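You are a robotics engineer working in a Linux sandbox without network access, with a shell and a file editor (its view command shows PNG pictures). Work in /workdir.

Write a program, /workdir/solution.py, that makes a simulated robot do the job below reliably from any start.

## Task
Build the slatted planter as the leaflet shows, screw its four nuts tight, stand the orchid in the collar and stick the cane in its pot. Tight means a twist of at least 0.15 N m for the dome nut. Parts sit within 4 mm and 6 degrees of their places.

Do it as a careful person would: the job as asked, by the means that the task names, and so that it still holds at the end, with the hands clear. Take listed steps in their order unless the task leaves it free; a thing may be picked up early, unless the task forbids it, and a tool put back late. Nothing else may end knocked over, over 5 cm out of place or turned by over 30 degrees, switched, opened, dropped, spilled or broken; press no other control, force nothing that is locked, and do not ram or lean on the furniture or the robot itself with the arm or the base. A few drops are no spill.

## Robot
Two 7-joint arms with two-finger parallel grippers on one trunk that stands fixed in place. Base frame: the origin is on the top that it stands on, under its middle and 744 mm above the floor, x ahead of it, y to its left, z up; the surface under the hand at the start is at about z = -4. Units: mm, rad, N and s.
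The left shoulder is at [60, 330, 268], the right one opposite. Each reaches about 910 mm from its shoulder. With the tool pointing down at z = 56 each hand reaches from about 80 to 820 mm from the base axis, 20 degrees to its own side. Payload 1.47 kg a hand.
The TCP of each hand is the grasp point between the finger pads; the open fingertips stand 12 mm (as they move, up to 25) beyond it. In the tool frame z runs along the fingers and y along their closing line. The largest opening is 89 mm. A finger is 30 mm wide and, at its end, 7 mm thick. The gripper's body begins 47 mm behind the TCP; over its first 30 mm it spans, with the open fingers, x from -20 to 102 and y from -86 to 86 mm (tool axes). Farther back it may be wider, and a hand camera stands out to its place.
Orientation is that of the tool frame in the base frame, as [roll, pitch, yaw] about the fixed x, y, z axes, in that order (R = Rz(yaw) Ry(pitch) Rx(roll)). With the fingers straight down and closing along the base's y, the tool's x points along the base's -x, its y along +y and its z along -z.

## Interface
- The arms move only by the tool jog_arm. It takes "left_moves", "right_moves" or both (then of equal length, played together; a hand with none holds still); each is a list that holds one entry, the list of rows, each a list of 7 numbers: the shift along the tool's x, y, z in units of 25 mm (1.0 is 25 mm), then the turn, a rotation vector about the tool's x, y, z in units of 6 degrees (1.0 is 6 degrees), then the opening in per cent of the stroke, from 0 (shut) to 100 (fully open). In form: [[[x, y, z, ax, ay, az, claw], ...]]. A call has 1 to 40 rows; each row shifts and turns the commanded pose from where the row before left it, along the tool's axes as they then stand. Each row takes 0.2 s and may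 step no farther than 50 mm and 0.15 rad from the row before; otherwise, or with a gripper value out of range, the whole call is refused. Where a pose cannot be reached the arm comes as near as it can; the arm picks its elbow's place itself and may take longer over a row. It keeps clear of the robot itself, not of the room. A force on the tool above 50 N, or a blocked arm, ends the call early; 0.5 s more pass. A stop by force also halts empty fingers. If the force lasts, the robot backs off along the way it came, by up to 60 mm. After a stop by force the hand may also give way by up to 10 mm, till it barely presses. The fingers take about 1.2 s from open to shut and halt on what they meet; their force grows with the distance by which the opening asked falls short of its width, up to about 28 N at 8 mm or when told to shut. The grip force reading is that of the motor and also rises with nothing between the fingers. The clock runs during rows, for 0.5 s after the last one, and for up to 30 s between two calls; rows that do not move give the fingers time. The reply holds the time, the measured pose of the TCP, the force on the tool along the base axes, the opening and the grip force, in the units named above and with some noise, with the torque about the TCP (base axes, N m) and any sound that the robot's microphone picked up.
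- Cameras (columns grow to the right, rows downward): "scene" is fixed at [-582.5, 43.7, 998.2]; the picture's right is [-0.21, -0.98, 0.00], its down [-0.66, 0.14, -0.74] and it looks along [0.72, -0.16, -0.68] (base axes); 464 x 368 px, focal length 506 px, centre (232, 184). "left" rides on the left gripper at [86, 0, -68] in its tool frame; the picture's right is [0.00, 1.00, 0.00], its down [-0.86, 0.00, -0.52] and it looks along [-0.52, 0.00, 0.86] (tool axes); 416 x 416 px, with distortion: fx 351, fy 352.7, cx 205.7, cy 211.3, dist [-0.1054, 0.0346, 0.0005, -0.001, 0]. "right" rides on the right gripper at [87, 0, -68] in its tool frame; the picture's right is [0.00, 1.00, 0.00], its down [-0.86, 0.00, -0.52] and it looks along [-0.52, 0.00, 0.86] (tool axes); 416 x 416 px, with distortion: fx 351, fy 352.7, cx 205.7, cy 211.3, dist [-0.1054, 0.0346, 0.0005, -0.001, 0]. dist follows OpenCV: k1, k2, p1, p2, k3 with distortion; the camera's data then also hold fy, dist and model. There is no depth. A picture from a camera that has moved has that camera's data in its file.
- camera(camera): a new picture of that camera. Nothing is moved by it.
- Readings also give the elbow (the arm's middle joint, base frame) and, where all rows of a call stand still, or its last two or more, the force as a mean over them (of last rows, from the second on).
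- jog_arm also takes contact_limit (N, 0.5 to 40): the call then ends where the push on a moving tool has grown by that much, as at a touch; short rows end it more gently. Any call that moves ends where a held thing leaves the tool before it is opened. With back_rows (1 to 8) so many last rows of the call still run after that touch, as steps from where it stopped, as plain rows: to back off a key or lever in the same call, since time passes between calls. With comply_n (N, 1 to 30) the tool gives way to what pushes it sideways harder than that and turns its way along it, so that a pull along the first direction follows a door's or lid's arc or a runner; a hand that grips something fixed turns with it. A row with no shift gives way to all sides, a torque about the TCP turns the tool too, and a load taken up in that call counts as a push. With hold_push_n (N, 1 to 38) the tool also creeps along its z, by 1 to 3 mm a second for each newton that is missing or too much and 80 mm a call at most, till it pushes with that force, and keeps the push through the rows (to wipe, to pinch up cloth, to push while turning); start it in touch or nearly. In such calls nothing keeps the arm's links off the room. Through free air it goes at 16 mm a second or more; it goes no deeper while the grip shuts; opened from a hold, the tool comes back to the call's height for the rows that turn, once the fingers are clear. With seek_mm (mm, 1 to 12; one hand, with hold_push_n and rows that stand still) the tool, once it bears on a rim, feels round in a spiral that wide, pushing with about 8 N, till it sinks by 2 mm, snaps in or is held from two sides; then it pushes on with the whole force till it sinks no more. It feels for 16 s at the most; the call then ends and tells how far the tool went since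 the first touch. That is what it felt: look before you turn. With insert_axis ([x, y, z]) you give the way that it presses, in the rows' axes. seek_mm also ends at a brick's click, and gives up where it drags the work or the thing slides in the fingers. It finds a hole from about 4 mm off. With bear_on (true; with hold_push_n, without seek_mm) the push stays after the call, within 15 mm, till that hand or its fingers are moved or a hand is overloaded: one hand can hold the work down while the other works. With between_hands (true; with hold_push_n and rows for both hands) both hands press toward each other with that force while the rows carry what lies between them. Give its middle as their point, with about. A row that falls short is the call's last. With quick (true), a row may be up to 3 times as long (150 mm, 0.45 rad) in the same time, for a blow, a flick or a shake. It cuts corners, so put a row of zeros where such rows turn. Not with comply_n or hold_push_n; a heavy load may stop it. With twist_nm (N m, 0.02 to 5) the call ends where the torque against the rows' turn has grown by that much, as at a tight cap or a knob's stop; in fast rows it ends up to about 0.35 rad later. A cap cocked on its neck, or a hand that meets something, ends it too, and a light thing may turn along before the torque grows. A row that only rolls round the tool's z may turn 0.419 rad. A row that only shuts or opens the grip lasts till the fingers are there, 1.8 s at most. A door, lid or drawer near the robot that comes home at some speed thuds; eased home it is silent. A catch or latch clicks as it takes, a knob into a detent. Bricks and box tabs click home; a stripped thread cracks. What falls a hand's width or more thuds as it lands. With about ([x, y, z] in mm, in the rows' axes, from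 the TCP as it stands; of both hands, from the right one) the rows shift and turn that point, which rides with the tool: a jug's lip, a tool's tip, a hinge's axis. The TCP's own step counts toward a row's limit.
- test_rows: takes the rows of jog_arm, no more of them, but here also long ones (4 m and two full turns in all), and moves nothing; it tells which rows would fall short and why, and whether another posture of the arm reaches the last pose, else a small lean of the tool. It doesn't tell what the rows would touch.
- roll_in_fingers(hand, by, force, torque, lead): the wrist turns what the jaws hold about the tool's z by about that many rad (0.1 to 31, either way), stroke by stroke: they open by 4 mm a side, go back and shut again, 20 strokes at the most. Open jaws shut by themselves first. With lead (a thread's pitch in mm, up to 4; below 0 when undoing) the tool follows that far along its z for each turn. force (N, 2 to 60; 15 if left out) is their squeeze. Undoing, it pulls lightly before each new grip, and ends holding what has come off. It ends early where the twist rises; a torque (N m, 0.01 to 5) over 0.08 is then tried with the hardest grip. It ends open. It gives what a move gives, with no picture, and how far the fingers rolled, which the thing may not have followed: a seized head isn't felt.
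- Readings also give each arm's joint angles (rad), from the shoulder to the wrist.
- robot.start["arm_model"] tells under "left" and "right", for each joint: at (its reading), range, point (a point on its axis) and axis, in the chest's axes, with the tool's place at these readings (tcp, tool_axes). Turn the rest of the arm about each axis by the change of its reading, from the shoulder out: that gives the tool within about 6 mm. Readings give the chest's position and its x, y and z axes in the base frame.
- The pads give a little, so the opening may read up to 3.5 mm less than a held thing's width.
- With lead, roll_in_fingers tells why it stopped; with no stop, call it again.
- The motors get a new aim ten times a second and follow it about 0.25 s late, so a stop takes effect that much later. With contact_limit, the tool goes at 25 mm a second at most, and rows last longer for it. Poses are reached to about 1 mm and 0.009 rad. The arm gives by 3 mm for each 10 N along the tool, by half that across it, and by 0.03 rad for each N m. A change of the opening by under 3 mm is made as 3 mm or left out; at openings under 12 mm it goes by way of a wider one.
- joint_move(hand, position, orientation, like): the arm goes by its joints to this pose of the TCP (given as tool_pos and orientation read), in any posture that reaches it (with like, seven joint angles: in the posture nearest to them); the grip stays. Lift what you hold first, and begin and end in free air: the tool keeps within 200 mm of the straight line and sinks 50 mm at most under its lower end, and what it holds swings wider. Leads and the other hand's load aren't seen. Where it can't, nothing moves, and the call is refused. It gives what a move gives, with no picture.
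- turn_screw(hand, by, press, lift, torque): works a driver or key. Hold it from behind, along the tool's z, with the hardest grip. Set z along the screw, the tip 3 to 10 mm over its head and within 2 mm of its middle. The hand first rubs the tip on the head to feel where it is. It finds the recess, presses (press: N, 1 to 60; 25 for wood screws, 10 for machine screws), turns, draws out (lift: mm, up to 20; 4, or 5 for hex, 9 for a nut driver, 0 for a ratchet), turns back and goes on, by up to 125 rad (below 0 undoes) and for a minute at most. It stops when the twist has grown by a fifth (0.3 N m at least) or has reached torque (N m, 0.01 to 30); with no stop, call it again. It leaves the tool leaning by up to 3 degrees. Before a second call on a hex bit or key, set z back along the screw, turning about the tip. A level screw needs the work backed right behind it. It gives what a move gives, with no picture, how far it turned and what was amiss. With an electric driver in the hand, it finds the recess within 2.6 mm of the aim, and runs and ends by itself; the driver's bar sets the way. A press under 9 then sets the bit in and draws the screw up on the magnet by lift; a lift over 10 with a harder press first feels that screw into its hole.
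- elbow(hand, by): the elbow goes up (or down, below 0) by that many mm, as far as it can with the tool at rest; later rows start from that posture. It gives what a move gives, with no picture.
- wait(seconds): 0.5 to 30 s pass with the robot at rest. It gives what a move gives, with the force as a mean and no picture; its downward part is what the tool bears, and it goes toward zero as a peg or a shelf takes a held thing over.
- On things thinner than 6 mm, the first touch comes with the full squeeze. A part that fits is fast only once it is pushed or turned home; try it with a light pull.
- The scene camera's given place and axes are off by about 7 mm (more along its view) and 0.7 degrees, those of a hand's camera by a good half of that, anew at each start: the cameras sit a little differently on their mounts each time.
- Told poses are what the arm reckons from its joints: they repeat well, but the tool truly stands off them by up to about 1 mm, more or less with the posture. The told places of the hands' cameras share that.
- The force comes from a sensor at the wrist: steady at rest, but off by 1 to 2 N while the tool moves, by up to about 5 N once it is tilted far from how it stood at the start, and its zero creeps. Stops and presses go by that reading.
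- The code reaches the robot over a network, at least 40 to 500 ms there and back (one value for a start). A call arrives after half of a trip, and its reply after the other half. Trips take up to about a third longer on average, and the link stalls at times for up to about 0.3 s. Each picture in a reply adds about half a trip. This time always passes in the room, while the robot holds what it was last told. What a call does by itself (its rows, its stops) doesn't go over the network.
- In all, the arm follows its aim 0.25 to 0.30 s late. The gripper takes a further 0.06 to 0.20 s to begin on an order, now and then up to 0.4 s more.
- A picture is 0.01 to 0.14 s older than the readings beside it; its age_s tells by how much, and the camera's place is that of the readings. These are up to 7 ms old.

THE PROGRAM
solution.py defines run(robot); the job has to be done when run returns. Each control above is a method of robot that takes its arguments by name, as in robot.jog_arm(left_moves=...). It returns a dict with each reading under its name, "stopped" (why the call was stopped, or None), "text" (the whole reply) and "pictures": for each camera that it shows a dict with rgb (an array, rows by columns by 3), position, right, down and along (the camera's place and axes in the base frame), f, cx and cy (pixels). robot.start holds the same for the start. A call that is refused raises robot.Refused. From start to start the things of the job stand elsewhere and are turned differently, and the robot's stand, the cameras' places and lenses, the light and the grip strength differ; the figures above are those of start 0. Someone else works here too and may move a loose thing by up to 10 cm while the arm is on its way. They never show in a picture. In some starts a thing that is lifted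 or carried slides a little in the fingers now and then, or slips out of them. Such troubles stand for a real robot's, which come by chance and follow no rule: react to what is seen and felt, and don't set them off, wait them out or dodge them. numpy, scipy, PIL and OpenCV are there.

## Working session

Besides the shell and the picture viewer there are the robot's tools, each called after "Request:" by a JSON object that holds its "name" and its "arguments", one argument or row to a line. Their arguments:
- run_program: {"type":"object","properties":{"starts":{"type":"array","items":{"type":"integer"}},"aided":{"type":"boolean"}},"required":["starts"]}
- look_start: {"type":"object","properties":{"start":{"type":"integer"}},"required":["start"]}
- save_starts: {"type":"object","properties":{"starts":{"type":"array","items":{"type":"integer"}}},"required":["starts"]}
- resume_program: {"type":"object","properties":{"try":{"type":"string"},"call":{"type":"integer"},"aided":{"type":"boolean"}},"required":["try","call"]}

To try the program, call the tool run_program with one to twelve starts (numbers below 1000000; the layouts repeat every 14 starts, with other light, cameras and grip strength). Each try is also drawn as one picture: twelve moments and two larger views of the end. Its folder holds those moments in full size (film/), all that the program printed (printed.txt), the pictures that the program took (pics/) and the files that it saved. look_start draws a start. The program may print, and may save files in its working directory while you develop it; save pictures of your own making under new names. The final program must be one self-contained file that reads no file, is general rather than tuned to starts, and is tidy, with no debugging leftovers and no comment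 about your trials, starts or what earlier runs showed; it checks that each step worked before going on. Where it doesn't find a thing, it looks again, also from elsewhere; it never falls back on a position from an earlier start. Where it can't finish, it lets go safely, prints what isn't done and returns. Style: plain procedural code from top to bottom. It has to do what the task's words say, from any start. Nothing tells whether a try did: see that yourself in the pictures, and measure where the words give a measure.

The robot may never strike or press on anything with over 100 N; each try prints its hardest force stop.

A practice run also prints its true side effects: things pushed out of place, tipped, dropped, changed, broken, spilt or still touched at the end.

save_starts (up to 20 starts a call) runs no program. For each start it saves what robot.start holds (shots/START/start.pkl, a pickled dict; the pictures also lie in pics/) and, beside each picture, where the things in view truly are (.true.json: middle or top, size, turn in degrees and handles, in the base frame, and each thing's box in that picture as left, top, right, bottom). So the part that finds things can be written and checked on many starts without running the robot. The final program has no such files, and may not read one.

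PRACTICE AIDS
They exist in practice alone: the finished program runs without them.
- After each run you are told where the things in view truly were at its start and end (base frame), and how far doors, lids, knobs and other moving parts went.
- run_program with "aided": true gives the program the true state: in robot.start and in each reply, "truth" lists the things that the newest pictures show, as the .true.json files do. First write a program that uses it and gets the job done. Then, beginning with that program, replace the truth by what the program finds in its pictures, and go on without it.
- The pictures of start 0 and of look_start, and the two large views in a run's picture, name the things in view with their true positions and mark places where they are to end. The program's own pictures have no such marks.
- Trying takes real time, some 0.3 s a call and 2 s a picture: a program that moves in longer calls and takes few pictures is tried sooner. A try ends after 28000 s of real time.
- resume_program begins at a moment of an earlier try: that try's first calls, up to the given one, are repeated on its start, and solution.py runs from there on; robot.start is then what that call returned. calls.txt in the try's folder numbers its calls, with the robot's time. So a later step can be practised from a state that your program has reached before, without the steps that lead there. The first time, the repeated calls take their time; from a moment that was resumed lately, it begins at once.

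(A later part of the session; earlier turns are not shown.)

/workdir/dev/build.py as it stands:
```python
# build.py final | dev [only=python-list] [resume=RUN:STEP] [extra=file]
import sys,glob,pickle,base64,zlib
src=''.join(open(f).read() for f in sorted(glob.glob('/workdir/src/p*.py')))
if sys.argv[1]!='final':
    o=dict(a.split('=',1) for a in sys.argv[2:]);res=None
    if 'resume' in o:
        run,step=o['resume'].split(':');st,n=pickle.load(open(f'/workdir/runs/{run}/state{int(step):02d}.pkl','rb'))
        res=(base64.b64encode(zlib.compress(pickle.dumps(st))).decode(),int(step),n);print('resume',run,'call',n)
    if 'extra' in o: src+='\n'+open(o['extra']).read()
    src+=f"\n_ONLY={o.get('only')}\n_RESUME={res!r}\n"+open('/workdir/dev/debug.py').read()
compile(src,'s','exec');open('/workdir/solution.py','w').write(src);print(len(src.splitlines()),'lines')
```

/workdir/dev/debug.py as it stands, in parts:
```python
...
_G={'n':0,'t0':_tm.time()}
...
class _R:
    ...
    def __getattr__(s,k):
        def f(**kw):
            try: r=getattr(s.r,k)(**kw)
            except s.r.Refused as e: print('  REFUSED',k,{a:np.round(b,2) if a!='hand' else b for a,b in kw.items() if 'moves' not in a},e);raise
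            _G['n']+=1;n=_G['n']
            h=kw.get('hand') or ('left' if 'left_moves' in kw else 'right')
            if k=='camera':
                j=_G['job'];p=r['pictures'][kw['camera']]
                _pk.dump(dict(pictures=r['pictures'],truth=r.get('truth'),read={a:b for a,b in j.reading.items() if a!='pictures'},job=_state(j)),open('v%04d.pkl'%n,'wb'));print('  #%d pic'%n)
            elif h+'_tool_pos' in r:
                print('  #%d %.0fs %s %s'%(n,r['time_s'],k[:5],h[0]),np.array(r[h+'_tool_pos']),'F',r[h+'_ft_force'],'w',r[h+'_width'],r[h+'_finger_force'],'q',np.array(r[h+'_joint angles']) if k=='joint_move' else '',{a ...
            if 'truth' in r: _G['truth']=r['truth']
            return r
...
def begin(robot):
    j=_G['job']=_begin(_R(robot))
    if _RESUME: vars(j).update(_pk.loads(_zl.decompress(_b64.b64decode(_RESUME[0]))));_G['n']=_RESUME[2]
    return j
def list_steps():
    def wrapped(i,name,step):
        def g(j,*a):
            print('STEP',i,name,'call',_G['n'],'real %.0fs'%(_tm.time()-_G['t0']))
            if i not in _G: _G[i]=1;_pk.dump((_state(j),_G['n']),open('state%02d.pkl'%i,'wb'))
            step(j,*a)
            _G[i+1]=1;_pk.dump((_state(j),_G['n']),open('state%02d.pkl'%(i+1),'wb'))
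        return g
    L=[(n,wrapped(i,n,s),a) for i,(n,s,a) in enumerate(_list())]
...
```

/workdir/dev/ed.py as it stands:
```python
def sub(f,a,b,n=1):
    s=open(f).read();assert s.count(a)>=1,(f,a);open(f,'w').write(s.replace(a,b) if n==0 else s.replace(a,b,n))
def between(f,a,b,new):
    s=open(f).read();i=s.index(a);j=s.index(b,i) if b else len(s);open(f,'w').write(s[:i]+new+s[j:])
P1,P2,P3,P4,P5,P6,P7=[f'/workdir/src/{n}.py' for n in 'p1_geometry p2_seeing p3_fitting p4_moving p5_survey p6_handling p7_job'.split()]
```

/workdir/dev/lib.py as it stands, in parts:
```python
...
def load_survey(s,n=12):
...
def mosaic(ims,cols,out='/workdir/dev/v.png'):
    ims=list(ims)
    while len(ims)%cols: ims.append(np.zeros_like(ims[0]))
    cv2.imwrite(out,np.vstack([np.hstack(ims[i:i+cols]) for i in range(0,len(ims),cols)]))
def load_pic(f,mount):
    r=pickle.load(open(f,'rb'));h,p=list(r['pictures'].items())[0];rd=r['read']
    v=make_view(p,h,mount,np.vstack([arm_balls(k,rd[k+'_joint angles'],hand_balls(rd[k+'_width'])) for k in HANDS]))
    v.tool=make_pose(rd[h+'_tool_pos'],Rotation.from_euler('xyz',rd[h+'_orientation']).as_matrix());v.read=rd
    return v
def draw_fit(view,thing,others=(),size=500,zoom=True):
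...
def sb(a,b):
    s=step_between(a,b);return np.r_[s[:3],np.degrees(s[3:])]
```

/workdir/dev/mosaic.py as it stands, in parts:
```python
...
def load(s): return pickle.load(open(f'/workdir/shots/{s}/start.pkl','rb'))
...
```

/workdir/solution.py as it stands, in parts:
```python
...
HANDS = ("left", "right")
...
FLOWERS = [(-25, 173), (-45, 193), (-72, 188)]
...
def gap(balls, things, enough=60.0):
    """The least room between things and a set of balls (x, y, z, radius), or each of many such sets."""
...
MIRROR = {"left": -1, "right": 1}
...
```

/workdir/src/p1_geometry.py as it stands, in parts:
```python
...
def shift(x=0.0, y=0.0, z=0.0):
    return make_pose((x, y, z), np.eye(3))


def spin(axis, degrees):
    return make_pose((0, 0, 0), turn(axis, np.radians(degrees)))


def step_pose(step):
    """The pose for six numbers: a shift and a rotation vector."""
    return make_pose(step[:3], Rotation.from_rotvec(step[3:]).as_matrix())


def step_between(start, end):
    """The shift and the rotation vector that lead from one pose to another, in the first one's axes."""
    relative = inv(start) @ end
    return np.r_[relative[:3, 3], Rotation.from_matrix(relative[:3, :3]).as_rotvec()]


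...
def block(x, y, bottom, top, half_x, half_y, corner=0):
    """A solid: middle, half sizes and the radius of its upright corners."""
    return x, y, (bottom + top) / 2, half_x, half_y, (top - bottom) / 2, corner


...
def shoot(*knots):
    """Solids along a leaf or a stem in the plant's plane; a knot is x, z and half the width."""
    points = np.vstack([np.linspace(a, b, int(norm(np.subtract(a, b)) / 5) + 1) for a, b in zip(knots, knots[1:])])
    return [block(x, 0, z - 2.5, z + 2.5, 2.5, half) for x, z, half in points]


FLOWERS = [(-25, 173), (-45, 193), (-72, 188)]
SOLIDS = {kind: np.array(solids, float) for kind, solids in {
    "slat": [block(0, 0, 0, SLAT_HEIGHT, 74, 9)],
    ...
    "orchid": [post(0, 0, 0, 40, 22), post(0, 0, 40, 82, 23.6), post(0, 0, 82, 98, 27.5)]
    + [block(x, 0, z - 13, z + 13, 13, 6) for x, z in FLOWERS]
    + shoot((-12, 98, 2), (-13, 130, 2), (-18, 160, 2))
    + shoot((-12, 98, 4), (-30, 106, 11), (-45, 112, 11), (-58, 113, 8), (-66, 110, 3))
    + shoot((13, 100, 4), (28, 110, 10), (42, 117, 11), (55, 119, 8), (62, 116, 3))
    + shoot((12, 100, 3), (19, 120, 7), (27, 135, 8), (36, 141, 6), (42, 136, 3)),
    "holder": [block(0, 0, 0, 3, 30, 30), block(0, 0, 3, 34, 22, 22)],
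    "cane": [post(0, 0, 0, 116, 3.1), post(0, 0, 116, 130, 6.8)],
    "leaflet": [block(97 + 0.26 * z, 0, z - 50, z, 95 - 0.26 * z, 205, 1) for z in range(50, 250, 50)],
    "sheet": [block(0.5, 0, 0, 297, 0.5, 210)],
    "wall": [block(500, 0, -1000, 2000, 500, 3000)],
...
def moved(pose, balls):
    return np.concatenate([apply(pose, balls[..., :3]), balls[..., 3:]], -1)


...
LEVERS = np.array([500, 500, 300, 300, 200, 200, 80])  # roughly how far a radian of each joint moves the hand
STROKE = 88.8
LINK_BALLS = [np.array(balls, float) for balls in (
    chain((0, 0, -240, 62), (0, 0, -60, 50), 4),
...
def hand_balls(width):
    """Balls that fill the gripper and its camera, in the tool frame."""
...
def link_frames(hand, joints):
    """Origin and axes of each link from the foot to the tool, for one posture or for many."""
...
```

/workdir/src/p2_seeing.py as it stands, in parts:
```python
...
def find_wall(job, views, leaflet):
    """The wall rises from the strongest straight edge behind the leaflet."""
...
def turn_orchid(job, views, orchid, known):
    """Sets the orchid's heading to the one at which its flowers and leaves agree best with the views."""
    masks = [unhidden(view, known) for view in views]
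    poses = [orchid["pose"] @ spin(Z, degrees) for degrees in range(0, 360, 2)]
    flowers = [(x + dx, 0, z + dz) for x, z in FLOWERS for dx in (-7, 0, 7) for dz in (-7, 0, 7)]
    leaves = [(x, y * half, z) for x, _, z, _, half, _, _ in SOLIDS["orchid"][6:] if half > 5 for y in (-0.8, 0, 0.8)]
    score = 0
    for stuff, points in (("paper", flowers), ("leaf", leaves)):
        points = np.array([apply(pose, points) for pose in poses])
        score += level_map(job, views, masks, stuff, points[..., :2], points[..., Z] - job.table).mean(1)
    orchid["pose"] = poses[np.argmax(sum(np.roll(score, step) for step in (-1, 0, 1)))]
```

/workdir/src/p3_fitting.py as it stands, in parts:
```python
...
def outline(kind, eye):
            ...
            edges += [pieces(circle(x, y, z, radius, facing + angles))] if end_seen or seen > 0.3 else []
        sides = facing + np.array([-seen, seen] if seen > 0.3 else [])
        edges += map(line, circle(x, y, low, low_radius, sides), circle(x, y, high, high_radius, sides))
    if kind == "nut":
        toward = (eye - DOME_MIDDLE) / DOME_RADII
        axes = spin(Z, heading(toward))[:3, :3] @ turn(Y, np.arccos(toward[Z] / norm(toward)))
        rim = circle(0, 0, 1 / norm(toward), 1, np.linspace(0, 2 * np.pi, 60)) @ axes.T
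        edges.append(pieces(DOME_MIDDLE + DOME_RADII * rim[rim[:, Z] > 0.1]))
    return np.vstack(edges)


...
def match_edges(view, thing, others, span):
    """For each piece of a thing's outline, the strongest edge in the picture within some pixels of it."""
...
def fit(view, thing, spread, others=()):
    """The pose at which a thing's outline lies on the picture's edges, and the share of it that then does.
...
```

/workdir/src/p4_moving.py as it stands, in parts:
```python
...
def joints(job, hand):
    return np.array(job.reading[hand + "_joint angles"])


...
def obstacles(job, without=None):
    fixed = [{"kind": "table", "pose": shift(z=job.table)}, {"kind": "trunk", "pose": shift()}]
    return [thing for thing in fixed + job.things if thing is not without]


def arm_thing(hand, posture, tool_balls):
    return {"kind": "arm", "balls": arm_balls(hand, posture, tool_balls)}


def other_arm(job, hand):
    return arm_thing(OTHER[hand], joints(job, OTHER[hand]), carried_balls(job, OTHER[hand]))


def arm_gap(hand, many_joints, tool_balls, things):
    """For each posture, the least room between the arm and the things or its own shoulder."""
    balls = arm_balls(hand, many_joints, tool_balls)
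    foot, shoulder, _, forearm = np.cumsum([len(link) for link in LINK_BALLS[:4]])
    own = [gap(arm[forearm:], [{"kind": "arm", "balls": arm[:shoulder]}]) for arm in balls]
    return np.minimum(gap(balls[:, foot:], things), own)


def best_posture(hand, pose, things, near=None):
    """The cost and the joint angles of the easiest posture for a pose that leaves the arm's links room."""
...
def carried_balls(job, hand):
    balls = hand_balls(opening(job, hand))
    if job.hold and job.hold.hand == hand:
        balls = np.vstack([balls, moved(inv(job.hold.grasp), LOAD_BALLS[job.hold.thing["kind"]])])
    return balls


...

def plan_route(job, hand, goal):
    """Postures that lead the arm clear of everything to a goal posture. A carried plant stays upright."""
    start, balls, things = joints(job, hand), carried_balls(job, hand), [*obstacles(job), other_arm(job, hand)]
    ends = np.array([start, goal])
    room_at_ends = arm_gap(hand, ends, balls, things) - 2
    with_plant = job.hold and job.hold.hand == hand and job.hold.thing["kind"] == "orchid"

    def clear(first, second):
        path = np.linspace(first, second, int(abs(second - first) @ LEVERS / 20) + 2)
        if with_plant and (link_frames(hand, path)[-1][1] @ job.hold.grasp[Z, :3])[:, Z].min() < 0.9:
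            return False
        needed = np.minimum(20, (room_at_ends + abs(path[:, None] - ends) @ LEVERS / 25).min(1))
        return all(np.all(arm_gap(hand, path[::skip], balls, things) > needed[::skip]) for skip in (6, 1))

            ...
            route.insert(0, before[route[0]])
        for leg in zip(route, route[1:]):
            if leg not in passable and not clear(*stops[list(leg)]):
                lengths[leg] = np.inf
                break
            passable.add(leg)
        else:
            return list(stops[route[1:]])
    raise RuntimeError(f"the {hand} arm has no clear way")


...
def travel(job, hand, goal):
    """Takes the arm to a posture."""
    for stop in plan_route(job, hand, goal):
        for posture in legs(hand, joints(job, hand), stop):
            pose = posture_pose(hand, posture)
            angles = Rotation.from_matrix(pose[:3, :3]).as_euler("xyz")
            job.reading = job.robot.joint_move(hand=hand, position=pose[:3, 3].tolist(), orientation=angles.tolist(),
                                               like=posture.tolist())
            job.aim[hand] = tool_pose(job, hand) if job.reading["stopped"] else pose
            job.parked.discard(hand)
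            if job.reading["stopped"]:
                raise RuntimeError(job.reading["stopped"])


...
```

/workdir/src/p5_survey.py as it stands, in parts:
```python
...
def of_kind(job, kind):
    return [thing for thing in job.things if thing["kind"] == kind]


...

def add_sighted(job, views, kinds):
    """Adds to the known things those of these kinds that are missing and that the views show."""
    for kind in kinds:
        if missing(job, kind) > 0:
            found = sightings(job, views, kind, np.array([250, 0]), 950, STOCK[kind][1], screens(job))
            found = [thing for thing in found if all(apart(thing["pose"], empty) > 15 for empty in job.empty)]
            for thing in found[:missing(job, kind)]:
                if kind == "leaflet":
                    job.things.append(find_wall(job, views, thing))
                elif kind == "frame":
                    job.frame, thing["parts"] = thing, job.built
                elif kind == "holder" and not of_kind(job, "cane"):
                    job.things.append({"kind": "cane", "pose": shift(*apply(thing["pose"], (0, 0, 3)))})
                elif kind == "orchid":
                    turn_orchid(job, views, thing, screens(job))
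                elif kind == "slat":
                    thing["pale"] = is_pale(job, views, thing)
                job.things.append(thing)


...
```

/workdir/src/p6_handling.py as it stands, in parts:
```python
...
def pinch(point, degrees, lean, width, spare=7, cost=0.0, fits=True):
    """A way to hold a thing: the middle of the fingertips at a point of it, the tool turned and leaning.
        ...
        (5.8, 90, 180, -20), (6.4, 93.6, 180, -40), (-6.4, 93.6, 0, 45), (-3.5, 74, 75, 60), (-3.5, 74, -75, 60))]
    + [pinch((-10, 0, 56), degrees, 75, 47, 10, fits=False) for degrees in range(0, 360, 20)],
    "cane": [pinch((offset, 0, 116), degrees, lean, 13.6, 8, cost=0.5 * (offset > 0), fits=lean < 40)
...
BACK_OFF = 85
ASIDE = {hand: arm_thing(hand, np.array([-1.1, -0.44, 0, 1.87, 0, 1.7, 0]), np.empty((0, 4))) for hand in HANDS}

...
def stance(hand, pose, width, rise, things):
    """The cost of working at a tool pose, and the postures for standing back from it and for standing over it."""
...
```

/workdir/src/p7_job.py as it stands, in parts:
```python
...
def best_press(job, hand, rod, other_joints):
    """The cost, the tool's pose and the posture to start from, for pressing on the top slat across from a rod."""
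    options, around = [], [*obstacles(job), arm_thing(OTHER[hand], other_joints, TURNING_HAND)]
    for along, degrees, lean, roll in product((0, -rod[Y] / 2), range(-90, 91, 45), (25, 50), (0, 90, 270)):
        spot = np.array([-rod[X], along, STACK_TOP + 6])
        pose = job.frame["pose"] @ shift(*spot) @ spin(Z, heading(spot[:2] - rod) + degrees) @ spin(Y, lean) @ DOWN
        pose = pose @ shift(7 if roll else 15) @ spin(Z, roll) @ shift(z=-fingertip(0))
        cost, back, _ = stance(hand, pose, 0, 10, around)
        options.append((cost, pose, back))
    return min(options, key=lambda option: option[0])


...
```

View /workdir/dev/v.png

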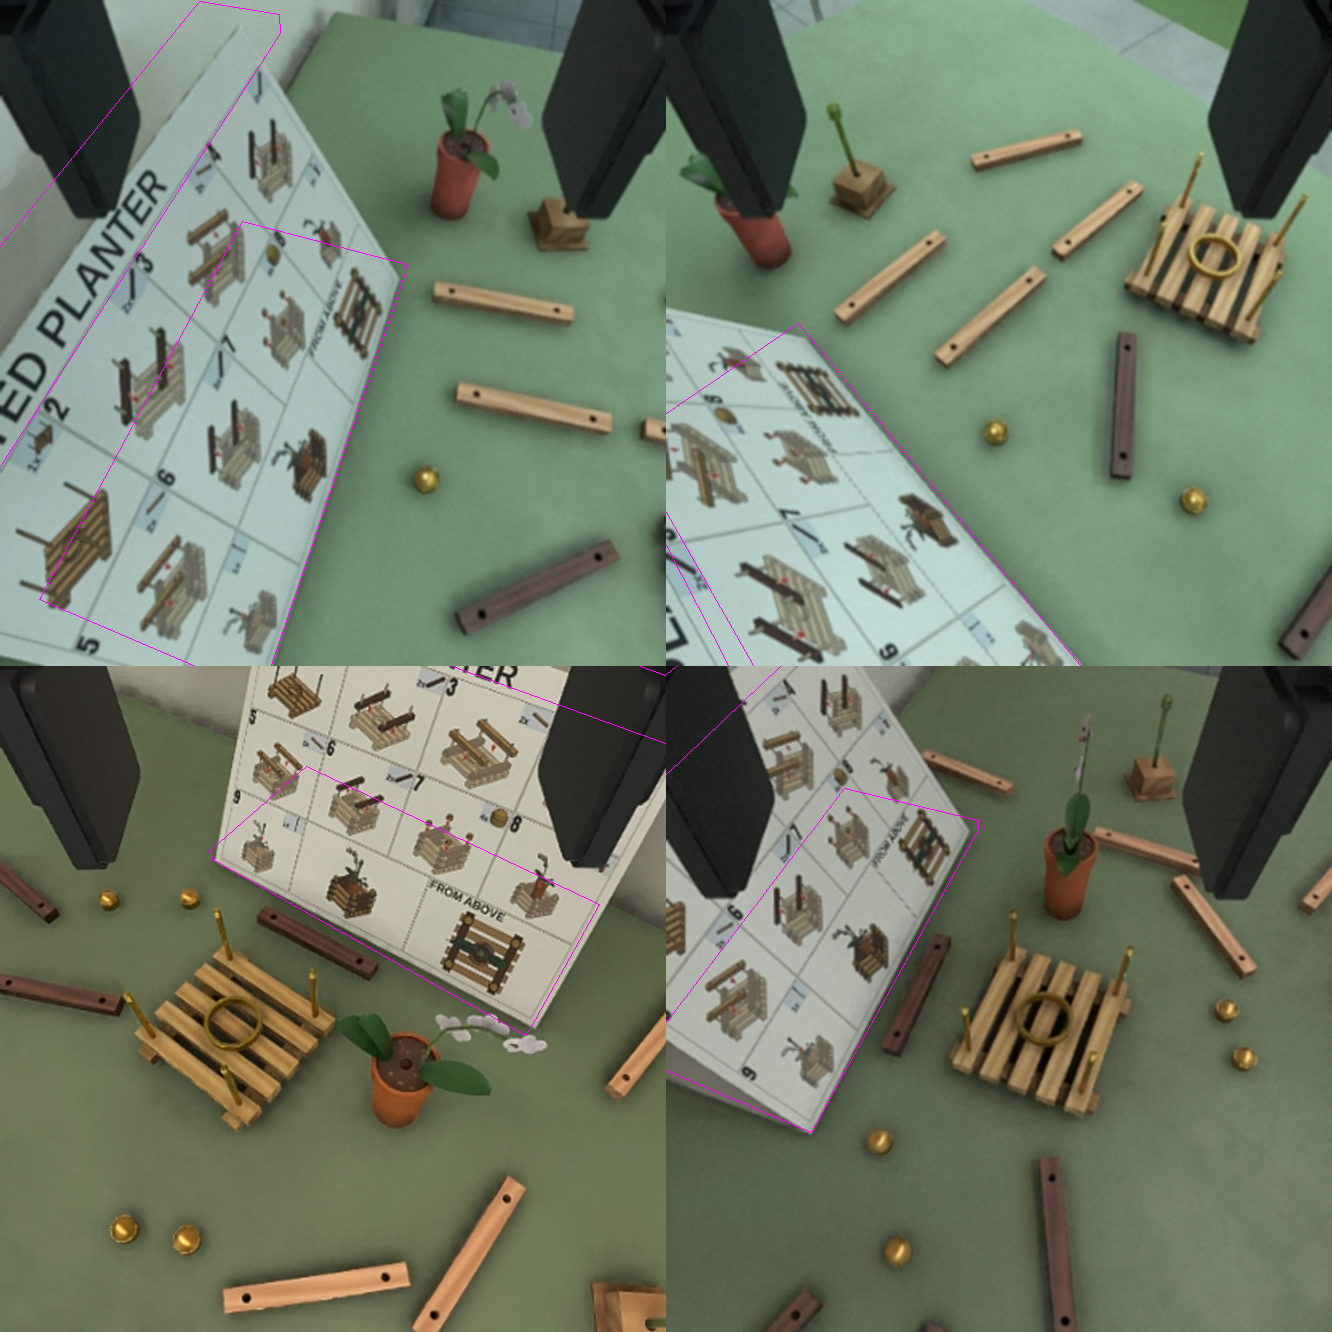

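```bash
cd /workdir/dev && python3 - <<'E'
from ed import *
sub(P3,'    return np.vstack(edges)\n','    return np.vstack([np.empty((0, 2, 3)), *edges])\n')
E
cat > t18.py <<'E'
from lib import *
ims=[]
for run in ('011_start3','011_start8','009_start1'):
    st,_=pickle.load(open(f'../runs/{run}/state01.pkl','rb'))
    V=[]
    for f in sorted(glob.glob(f'../runs/{run}/v*.pkl'))[:12]:
        h=list(pickle.load(open(f,'rb'))['pictures'])[0];V.append(load_pic(f,st['mount'][h]))
    lf=[t for t in st['things'] if t['kind']=='leaflet'][0];lf['parts']=[('sheet',spin(Y,27))];print(run)
    R=[]
    for v in V:
        t0=time.time();p,sh=fit(v,lf,(6,10,2,.1,1.5,1.5));R.append((sh,p,v))
        if sh>.3: print('  %.2f'%sh,sb(lf['pose'],p),len(match_edges(v,dict(lf,pose=p),[],2).weights),'%.1f'%(time.time()-t0))
    sh,p,v=max(R,key=lambda r:r[0]);ims.append(draw_fit(v,dict(lf,pose=p),size=416,zoom=False))
mosaic(ims,3)
E
python3 t18.py
```

```text
011_start3
  1.00 [-1.58 -5.9   9.97 -0.03  2.01  0.34] 142 0.2
  0.97 [ 2.42 -4.57  0.15 -0.03  0.8   0.42] 80 0.2
  0.44 [ 2.02 -5.09  0.11 -0.01  0.7   0.59] 36 0.2
  1.00 [ 2.51 -4.37  1.1   0.02  1.36  0.43] 111 0.2
  1.00 [ 2.9  -5.43  2.96 -0.01  1.61  0.18] 146 0.2
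  0.99 [ 2.29 -4.71  3.26 -0.05  2.44  0.2 ] 127 0.2
  0.30 [ 3.45  0.04  0.14 -0.   -0.    0.25] 25 0.2
  0.77 [ 4.54 -4.07  0.25  0.01  1.19  0.12] 64 0.2
011_start8
  0.87 [6.87 2.79 0.81 0.01 1.39 1.81] 192 0.2
  0.93 [ 7.5   0.47  0.46 -0.02  2.96  1.84] 130 0.2
  0.67 [ 6.84  1.49  0.23 -0.01  1.    1.79] 55 0.2
  0.39 [ 6.39  5.79  0.32 -0.   -0.01  1.8 ] 32 0.2
  1.00 [7.01 5.5  0.47 0.01 2.53 1.82] 98 0.2
  0.71 [ 7.48  3.92  0.46 -0.02  0.95  1.96] 59 0.2
  0.82 [ 7.27  3.97  0.27 -0.01  0.93  1.9 ] 70 0.2
  0.93 [ 5.23  4.29  3.62 -0.12  2.66  1.84] 161 0.2
009_start1
  0.95 [ 4.15  6.13  1.91 -0.02  1.97  1.15] 127 0.2
  0.85 [3.34 6.34 0.13 0.02 0.71 0.76] 70 0.2
  0.95 [ 3.58  4.62  0.55 -0.03  2.46  1.16] 113 0.2
  0.97 [ 3.43  5.77  3.19 -0.14  2.21  0.99] 179 0.2
  0.81 [ 5.25  3.69  1.91 -0.01  2.8   1.14] 163 0.2
  0.86 [ 4.63  2.39  0.01 -0.02  2.83  1.16] 103 0.2
  0.96 [ 3.29  2.55 -0.06 -0.01  2.86  1.18] 79 0.2
  1.00 [ 2.97  5.13  1.55  0.   -0.37  1.2 ] 90 0.2
  0.75 [ 3.58  3.38 -0.99  0.   -1.17  1.17] 126 0.2
  0.85 [4.31 4.93 4.3  0.04 2.18 1.21] 231 0.2
```

```bash
cd /workdir/dev && python3 - <<'E'
from ed import *
sub(P1,'[block(97 + 0.26 * z, 0, z - 50, z, 95 - 0.26 * z, 205, 1) for z in range(50, 250, 50)]','[block(97 + 0.29 * z, 0, z - 50, z, 95 - 0.29 * z, 205, 1) for z in range(50, 300, 50)]')
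sub(P1,'0, 297, 0.5','0, 305, 0.5')
sub(P5,'''                    job.things.append(find_wall(job, views, thing))
''','''                    thing["parts"] = [("sheet", spin(Y, 30))]
                    sharpen(views, thing, (6, 10, 2, 0.1, 0.1, 1.5))
                    job.things.append(find_wall(job, views, thing))
''')
sub(P5,'def add_sighted(','''def sharpen(views, thing, spread):
    """Corrects a thing's pose by its edges in all views that show it well."""
    fits = [fit(view, thing, spread) for view in views]
    steps = [step_between(thing["pose"], pose) for pose, share in fits if share > 0.7]
    if steps:
        thing["pose"] = thing["pose"] @ step_pose(np.median(steps, 0) * (1, 1, 0, 0, 0, 1))


def add_sighted(''')
E
sed -i 's/spin(Y,27)/spin(Y,30)/' t18.py; python3 t18.py | head -18
cat > t19.py <<'E'
from lib import *
L=pickle.load(open('layouts.pkl','rb'))
for s in range(14):
    job,V,T=load_survey(s);lf=[t for t in L[s][0] if t['kind']=='leaflet'][0];lf['parts']=[('sheet',spin(Y,30))];p=lf['pose']
    sharpen(V,lf,(6,10,2,.1,.1,1.5));print(s,sb(p,lf['pose']))
pickle.dump(L,open('layouts.pkl','wb'))
E
python3 t19.py
cat > t20.py <<'E'
from lib import *
L=pickle.load(open('layouts.pkl','rb'))
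things=[t for t in L[4][0] if t['kind'] not in('slat','nut')]
for t in things:
    if t['kind'] in('cane','holder'): t['pose'][:2,3]=(874,201)
job=SimpleNamespace(things=things,table=-4.);o=of_kind(job,'orchid')[0];o['pose'][:2,3]=(860,334);O=obstacles(job)
for phi,lean,z,x in product(range(120,230,10),(65,75,85),(36,46,56),(-5,-10)):
    w=pinch((x,0,z),phi,lean,47,10);p=o['pose']@w.grasp
    c=best_posture('left',p,O)[0]
    if c<99:
        B=np.vstack([moved(p@shift(z=-b),hand_balls(w.open)) for b in (0,15,35,60,85)])
        if gap(B,O)>-3: print(phi,lean,z,x,'%.1f %.1f'%(c,stance('left',p,w.open,45,O)[0]),[(u['kind'],round(float(gap(B,[u])),1)) for u in O if gap(B,[u])<20])
E
python3 t20.py
```

```text
011_start3
  1.00 [ 4.68 -4.55 -2.5   0.01 -0.45  0.32] 146 0.2
  0.95 [ 2.55 -4.92  0.16 -0.    0.1   0.35] 79 0.2
  0.42 [ 3.09 -5.37  0.16 -0.   -0.04  0.22] 35 0.2
  1.00 [ 2.14 -4.3   2.1   0.03 -0.64  0.44] 110 0.2
  1.00 [ 2.21 -5.4   4.03 -0.03 -0.6   0.17] 146 0.2
  0.99 [ 1.88 -4.68  3.94 -0.05 -0.27  0.17] 127 0.2
  0.30 [ 3.45  0.04  0.14 -0.   -0.    0.25] 25 0.2
  0.79 [ 4.65 -3.5   0.26 -0.   -0.03  0.19] 65 0.2
011_start8
  0.89 [ 8.08  2.58 -1.42  0.02 -2.18  1.77] 176 0.2
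  1.00 [ 8.37 -0.71 -1.31  0.01  0.14  1.81] 127 0.2
  0.65 [ 6.87  0.39  0.26 -0.   -0.03  1.78] 54 0.2
  0.38 [ 6.38  6.17  0.33 -0.   -0.04  1.8 ] 32 0.2
  1.00 [ 7.    6.    0.48 -0.   -0.02  1.81] 98 0.2
  0.70 [ 7.24  3.43  0.45 -0.01  0.4   1.84] 58 0.2
  0.83 [ 7.29  3.07  0.28 -0.01  0.22  1.89] 70 0.2
  0.95 [ 5.1   4.15  3.86 -0.09 -0.09  1.81] 160 0.2
0 [3.4  3.55 0.   0.   0.   0.44]
1 [ 5.29 -4.03  0.    0.    0.    1.16]
2 [-0.6   1.49  0.    0.    0.   -0.84]
3 [2.71 1.69 0.   0.   0.   0.39]
4 [ 0.56 11.64  0.    0.    0.    0.68]
5 [ 1.27 -2.75  0.    0.    0.    1.72]
6 [5.81 5.48 0.   0.   0.   1.04]
7 [ 3.31 -2.72  0.    0.    0.    1.6 ]
8 [5.37 3.61 0.   0.   0.   1.96]
9 [ 0.8  -3.99  0.    0.    0.    1.54]
10 [ 1.54  1.91  0.    0.    0.   -0.69]
11 [ 0.15  2.55  0.    0.    0.   -0.37]
12 [ 4.68 -0.08  0.    0.    0.   -0.77]
13 [ 5.87  3.09  0.    0.    0.   -0.42]
150 65 36 -5 1.0 3.2 [('leaflet', 5.1), ('orchid', 2.1)]
150 65 36 -10 1.0 inf [('leaflet', 6.1), ('orchid', -1.6)]
150 65 46 -5 0.4 2.3 [('leaflet', 10.1), ('orchid', 1.3)]
150 65 46 -10 0.4 inf [('leaflet', 10.7), ('orchid', -1.6)]
150 65 56 -5 0.2 inf [('leaflet', 15.0), ('orchid', -0.2)]
160 65 36 -5 0.7 inf [('leaflet', 19.0), ('orchid', -3.0)]
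170 75 36 -5 0.7 3.3 [('table', 5.3), ('orchid', 1.0)]
170 75 36 -10 0.7 inf [('table', 5.3), ('orchid', 0.4)]
170 85 56 -5 1.5 4.1 [('table', 4.2), ('orchid', 1.9)]
170 85 56 -10 1.5 inf [('table', 4.2), ('orchid', 0.4)]
180 75 36 -5 0.5 inf [('table', 5.3), ('holder', 18.2), ('orchid', -1.0)]
180 75 36 -10 0.5 inf [('table', 5.3), ('holder', 18.0), ('orchid', -1.4)]
180 85 56 -5 1.3 inf [('table', 4.2), ('orchid', -0.0)]
180 85 56 -10 1.3 inf [('table', 4.2), ('orchid', -1.6)]
190 75 36 -5 0.4 3.6 [('table', 5.3), ('cane', 8.7), ('holder', 13.3), ('orchid', 1.0)]
190 75 36 -10 0.4 inf [('table', 5.3), ('cane', 10.2), ('holder', 14.9), ('orchid', 0.4)]
190 85 56 -5 1.1 4.2 [('table', 4.2), ('cane', 8.2), ('holder', 19.9), ('orchid', 1.9)]
190 85 56 -10 1.1 inf [('table', 4.2), ('cane', 9.4), ('orchid', 0.4)]
```

```bash
cd /workdir/dev && python3 - <<'E'
from ed import *
sub(P1,'''    + [block(x, 0, z - 13, z + 13, 13, 6) for x, z in FLOWERS]
    + shoot((-12, 98, 2), (-13, 130, 2), (-18, 160, 2))
    + shoot((-12, 98, 4), (-30, 106, 11), (-45, 112, 11), (-58, 113, 8), (-66, 110, 3))
    + shoot((13, 100, 4), (28, 110, 10), (42, 117, 11), (55, 119, 8), (62, 116, 3))
    + shoot((12, 100, 3), (19, 120, 7), (27, 135, 8), (36, 141, 6), (42, 136, 3)),
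''','''    + [block(x, 0, z - high, z + high, wide, 5) for x, z in FLOWERS for wide, high in ((13, 7), (7, 13))]
    + shoot((-12, 98, 2), (-13, 130, 2), (-18, 160, 2)) + LEAVES,
''')
sub(P1,'SOLIDS = {kind','''LEAVES = [*shoot((-12, 98, 4), (-30, 106, 11), (-45, 112, 11), (-58, 113, 8), (-66, 110, 3)),
          *shoot((13, 100, 4), (28, 110, 10), (42, 117, 11), (55, 119, 8), (62, 116, 3)),
          *shoot((12, 100, 3), (19, 120, 7), (27, 135, 8), (36, 141, 6), (42, 136, 3))]
SOLIDS = {kind''')
sub(P2,'in SOLIDS["orchid"][6:] if','in LEAVES if')
sub(P6,'''[pinch((-10, 0, 56), degrees, 75, 47, 10, fits=False) for degrees in range(0, 360, 20)],''','''[pinch((-4, 0, z), degrees, lean, 47, 8, fits=False) for degrees in range(0, 360, 10) for z, lean in ((40, 65), (57, 85))],''')
between(P4,'def plan_route','    def clear(','''def plan_route(hand, start, goal, balls, things, upward=None):
    """Postures that lead an arm clear of things to a goal posture, if any do. A direction of the tool may have to stay upward."""
    ends = np.array([start, goal])
    room_at_ends = arm_gap(hand, ends, balls, things) - 2

''')
sub(P4,'if with_plant and (link_frames(hand, path)[-1][1] @ job.hold.grasp[Z, :3])','if upward is not None and (link_frames(hand, path)[-1][1] @ upward)')
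sub(P4,'''    raise RuntimeError(f"the {hand} arm has no clear way")
''','''    return []
''')
sub(P4,'''    """Takes the arm to a posture."""
    for stop in plan_route(job, hand, goal):
''','''    """Takes the arm to a posture. A carried plant stays upright."""
    with_plant = job.hold and job.hold.hand == hand and job.hold.thing["kind"] == "orchid"
    route = plan_route(hand, joints(job, hand), goal, carried_balls(job, hand), [*obstacles(job), other_arm(job, hand)],
                       job.hold.grasp[Z, :3] if with_plant else None)
    if not route:
        raise RuntimeError(f"the {hand} arm has no clear way")
    for stop in route:
''')
sub(P6,'''ASIDE = {hand: arm_thing(hand, np.array([-1.1, -0.44, 0, 1.87, 0, 1.7, 0]), np.empty((0, 4))) for hand in HANDS}''','''ASIDE = {hand: arm_thing(hand, SWUNG_OUT, np.empty((0, 4))) for hand in HANDS}''')
sub(P1,'STROKE = 88.8\n','SWUNG_OUT = np.array([-1.1, -0.44, 0, 1.87, 0, 1.7, 0])\nSTROKE = 88.8\n')
sub(P7,'''        options.append((cost, pose, back))
    return min(options, key=lambda option: option[0])
''','''        options.append((cost + 0.5 * pose[:2, Z] @ (0, -MIRROR[hand]), pose, back))
    options.sort(key=lambda option: option[0])
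    for cost, pose, back in options[:6]:
        if cost < np.inf and plan_route(hand, back, SWUNG_OUT, hand_balls(0), [t for t in around if t["kind"] != "wall"]):
            return cost, pose, back
    return np.inf, None, None
''')
E
export OMP_NUM_THREADS=1; (timeout 560 python3 dry.py 3 8 0 4 6 1 2 > o1.txt 2>&1 &  timeout 560 python3 dry.py 5 7 9 10 11 12 13 > o2.txt 2>&1; wait); cat o1.txt o2.txt | tr -d '\n' | sed 's/total [0-9]*s/&\n/g; s/   */ /g; s/a nut//g; s/\[[0-9]*,[0-5]s\]//g'
```

```text
3 l1.2/0 l1.3/0 l1.2/0 l1.3/0 l1.3/0 r1.5/0 r1.7/0 r1.3/0 r1.7/0 l1.7/0  l1.1/0 turn[210, 30] press0.7  l1.2/0 turn[180, 60] press1.1  l1.2/0 turn[180, 30] press0.8  l1.6/0 turn[180, 60] press1.8 the orchid l1.7/-20 the cane l0.1/0 total 28s
8 r1.2/0 r1.3/0 r1.2/0 r1.2/0 r1.3/0 l1.4/0 l1.3/0 r3.8/0 l1.4/0 r2.0/15  r1.2/0 turn[90, 150] press0.7  r1.2/0 turn[60, 150] press0.6  l1.3/0 turn[180, 30] press0.7  l1.3/0 turn[180, 60] press1.5 the orchid r1.8/-20 the cane r0.1/0 total 26s
0 r1.2/0 r1.2/0 r1.2/0 r1.2/0 r1.2/0 r1.3/0 r1.8/0 r3.2/15 r2.3/15 r2.9/15  r1.2/0 turn[90, 150] press0.5  r1.5/0 turn[90, 150] press0.5  l3.7/0 turn[30, 210] press0.5  r2.4/0 turn[120, 120] press2.1 the orchid r4.0/65 r1.6/-20 the cane r0.9/-20 total 28s
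4 l1.2/0 l1.3/0 l1.3/0 l1.5/0 l1.4/0 l1.8/0 l1.2/0 r3.2/45 r2.1/15 l2.3/-15  r1.4/0 turn[120, 120] press0.6  r1.2/0 turn[120, 120] press0.6  l1.1/0 turn[60, 180] press0.6  r1.8/0 turn[120, 120] press2.1 FAIL the orchid: the left arm has no clear way ['l4.7/65', 'r1.9/-20'] total 27s
6 l1.2/0 r1.9/-15 r1.7/-15 l2.6/30 l1.3/0 r2.0/-15 r1.7/0 r3.6/30 l1.8/0 l4.3/15 r1.9/-15[8,7s]  r1.2/0 turn[120, 120] press0.6  r1.2/0 turn[0, 150] press0.5  l1.2/0 turn[60, 180] press0.6  r3.7/0 turn[30, 120] press2.2[8,8s] the orchid r1.7/-20 the cane r0.1/0 total 40s
1 l1.2/0 l1.2/0 r1.4/0 l1.8/0 l1.3/0 l1.7/0 l1.9/-15 r3.5/0 r1.3/0 r2.1/-15  r1.2/0 turn[150, 60] press0.7  r1.2/0 turn[180, 60] press0.7  l3.6/0 turn[90, 150] press1.5  l5.3/0 turn[90, 150] press0.7 the orchid r2.2/-20 the cane r0.4/0 total 31s
2 l1.3/0 l1.5/0 l1.2/0 l1.3/0 l1.3/0 r1.9/-15 r1.4/0 r1.7/0 r2.6/0 l4.3/45  r1.4/0 turn[150, 90] press0.9  r1.2/0 turn[120, 120] press0.8[8,10s]  l2.0/0 turn[30, 180] press0.6  r1.9/0 turn[180, 60] press1.1 the orchid r1.7/-20 the cane r0.0/0 total 37s
5 r1.2/0 r1.2/0 r1.2/0 r1.2/0 l1.4/0 r1.9/0 l1.4/0 r3.1/30 r1.8/15 r3.6/15  r1.2/0 turn[150, 90] press0.6[5,8s]  r1.2/0 turn[150, 90] press0.6  l1.2/0 turn[60, 150] press1.2[8,6s]  l1.2/0 turn[60, 180] press1.0 the orchid r1.8/-20 the cane r0.0/0 total 37s
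7 l1.2/0 l1.2/0 l1.6/0 r3.3/-15 r1.3/0 l1.5/0 l3.8/-15 r4.7/0 r1.8/-15 r2.5/15  r1.2/0 turn[60, 180] press0.6  l1.1/0 turn[150, 90] press0.6  r1.2/0 turn[30, 180] press0.6  l1.8/0 turn[150, 90] press1.6 the orchid r1.8/-20 the cane r0.5/0 total 27s
9 l1.2/0 l1.3/0 l1.3/0 l1.3/0 r1.5/0 r1.8/-15 l1.5/0 FAIL a slat of layer 4: the right arm has no clear way ['r1.9/0'] total 15s
10 l1.4/0 l1.2/0[9,6s] l1.2/0 l1.2/0 r1.4/0 l1.5/0 l1.5/0 r1.6/0 r3.7/15 r1.2/0 r1.3/0  l1.5/0 turn[150, 90] press1.5  r1.2/0 turn[30, 180] press0.6  l1.4/0 turn[150, 90] press0.6  l2.3/20 l1.2/0 turn[150, 90] press0.7[9,11s] the orchid r1.7/-20 the cane r0.1/0 total 40s
11 l1.2/0 l1.4/0 r1.4/0 r1.7/-15 r1.6/0 r1.8/0 r3.2/30 l3.3/0 l1.2/0 l3.1/15  r1.4/0 turn[150, 90] press0.5[7,6s]  r1.2/0 turn[150, 90] press0.6  l1.6/0 turn[60, 150] press0.7  r1.6/0 l1.4/0 turn[60, 180] press0.5[13,8s] the orchid r1.8/-20 the cane r0.0/0 total 39s
12 l1.2/0 r1.4/0 r1.3/0 r1.3/0 r1.6/0 r1.5/0 l2.1/15 r3.7/0 r1.9/0 r3.1/15  r1.2/0 turn[90, 150] press2.0  r1.2/0 turn[90, 150] press1.1  l1.1/0 turn[180, 60] press0.6  l1.2/0 turn[150, 90] press0.6 the orchid r1.9/-20 the cane r0.2/0 total 32s
13 l2.3/-15 l1.2/0 l1.2/0 l1.2/0 r1.4/0 l1.5/0 l1.6/0 l2.0/-15 r2.1/15 l2.1/0 l1.2/0  r1.8/0 turn[180, 60] press0.5  l1.2/0 turn[90, 150] press1.5  l1.2/0 turn[120, 120] press0.5  l1.8/0 turn[120, 120] press0.5 the orchid r1.7/-20 the cane l0.3/0 total 30s
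```

```bash
cd /workdir/dev && python3 - <<'E'
from ed import *
sub('debug.py',"'F',r[h+'_ft_force'],","'F',r[h+'_ft_force'],'M',r[h+'_moment'],'q7',r[h+'_joint angles'][6],")
sub('debug.py',"'STOP '+r['stopped'][-150:] if r['stopped'] else '',{a:b for a,b in r.items() if not a.startswith(('left_',","'STOP '+r['stopped'][:130] if r['stopped'] else '',{a:b for a,b in r.items() if not a.startswith(('stopped','left_',")
sub('debug.py',"    return j\n","""    if j.frame and 'parts' not in j.frame:
        j.frame['parts']=j.built;of_kind(j,'leaflet')[0]['parts']=[('sheet',spin(Y,30))]
    return j
""")
sub('debug.py',"            step(j,*a)\n","""            step(j,*a)
            if _G.get('truth'): print('TRUTH',[(t['name'][-6:],t['centre'],t['yaw'],t['tilt']) for t in _G['truth'] if 'slat' not in t['name']])
""")
E
cd .. && python3 dev/build.py dev resume=011_start3:11 only=[11]
```

```text
resume 011_start3 call 228
1512 lines
```

Request:
{"name": "resume_program", "arguments": {
  "try": "011_start3",
  "call": 228,
  "aided": true
}}

```text
start 3: the program ran to its end; ended at 618 s after 72 calls; force stops 0; side effects: none; picture: runs/013_start3/film.png
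truly, at the start (base frame, mm): planter frame middle [478.0, 143.0, 49.0], turned 175.0 degrees; dark slat middle [261.0, 347.0, 4.0], turned 131.0 degrees; dark slat middle [290.0, 214.0, 4.0], turned 133.0 degrees; pale slat middle [258.0, 138.0, 4.0], turned -8.0 degrees; pale slat middle [420.0, -35.0, 4.0], turned -14.0 degrees; dark slat middle [288.0, 498.0, 4.0], turned -81.0 degrees; dark slat middle [488.0, 433.0, 4.0], turned 168.0 degrees; pale slat middle [262.0, 90.0, 4.0], turned 161.0 degrees; pale slat middle [232.0, -108.0, 4.0], turned -11.0 degrees; dark slat middle [597.0, 320.0, 4.0], turned -106.0 degrees; dark slat middle [342.0, 685.0, 4.0], turned -26.0 degrees; potted orchid middle [529.0, -214.0, 100.0], turned 62.0 degrees; orchid cane middle [392.0, -232.0, 66.0], turned -89.0 degrees; dome nut middle [672.0, 443.0, 6.0], turned 96.0 degrees; dome nut middle [493.0, 318.0, 6.0], turned -171.0 degrees; dome nut middle [567.0, 504.0, 6.0], turned -83.0 degrees
truly, at the end (base frame, mm): planter frame middle [477.0, 143.0, 49.0], turned 175.0 degrees; dark slat middle [534.0, 138.0, 85.0], turned -95.0 degrees; dark slat middle [534.0, 138.0, 58.0], turned 84.0 degrees; pale slat middle [473.0, 87.0, 72.0], turned 174.0 degrees; pale slat middle [483.0, 199.0, 44.0], turned -6.0 degrees; dark slat middle [422.0, 148.0, 58.0], turned -96.0 degrees; dark slat middle [422.0, 148.0, 30.0], turned 84.0 degrees; pale slat middle [484.0, 199.0, 72.0], turned -6.0 degrees; pale slat middle [473.0, 87.0, 44.0], turned -6.0 degrees; dark slat middle [422.0, 149.0, 86.0], turned 85.0 degrees; dark slat middle [533.0, 137.0, 30.0], turned -95.0 degrees; potted orchid middle [529.0, -214.0, 100.0], turned 62.0 degrees; dome nut middle [672.0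, 443.0, 6.0], turned 96.0 degrees; dome nut middle [493.0, 318.0, 6.0], turned -171.0 degrees; dome nut middle [539.0, 193.0, 101.0], turned 147.0 degrees; dome nut middle [489.0, 252.0, 6.0], turned -106.0 degrees
```

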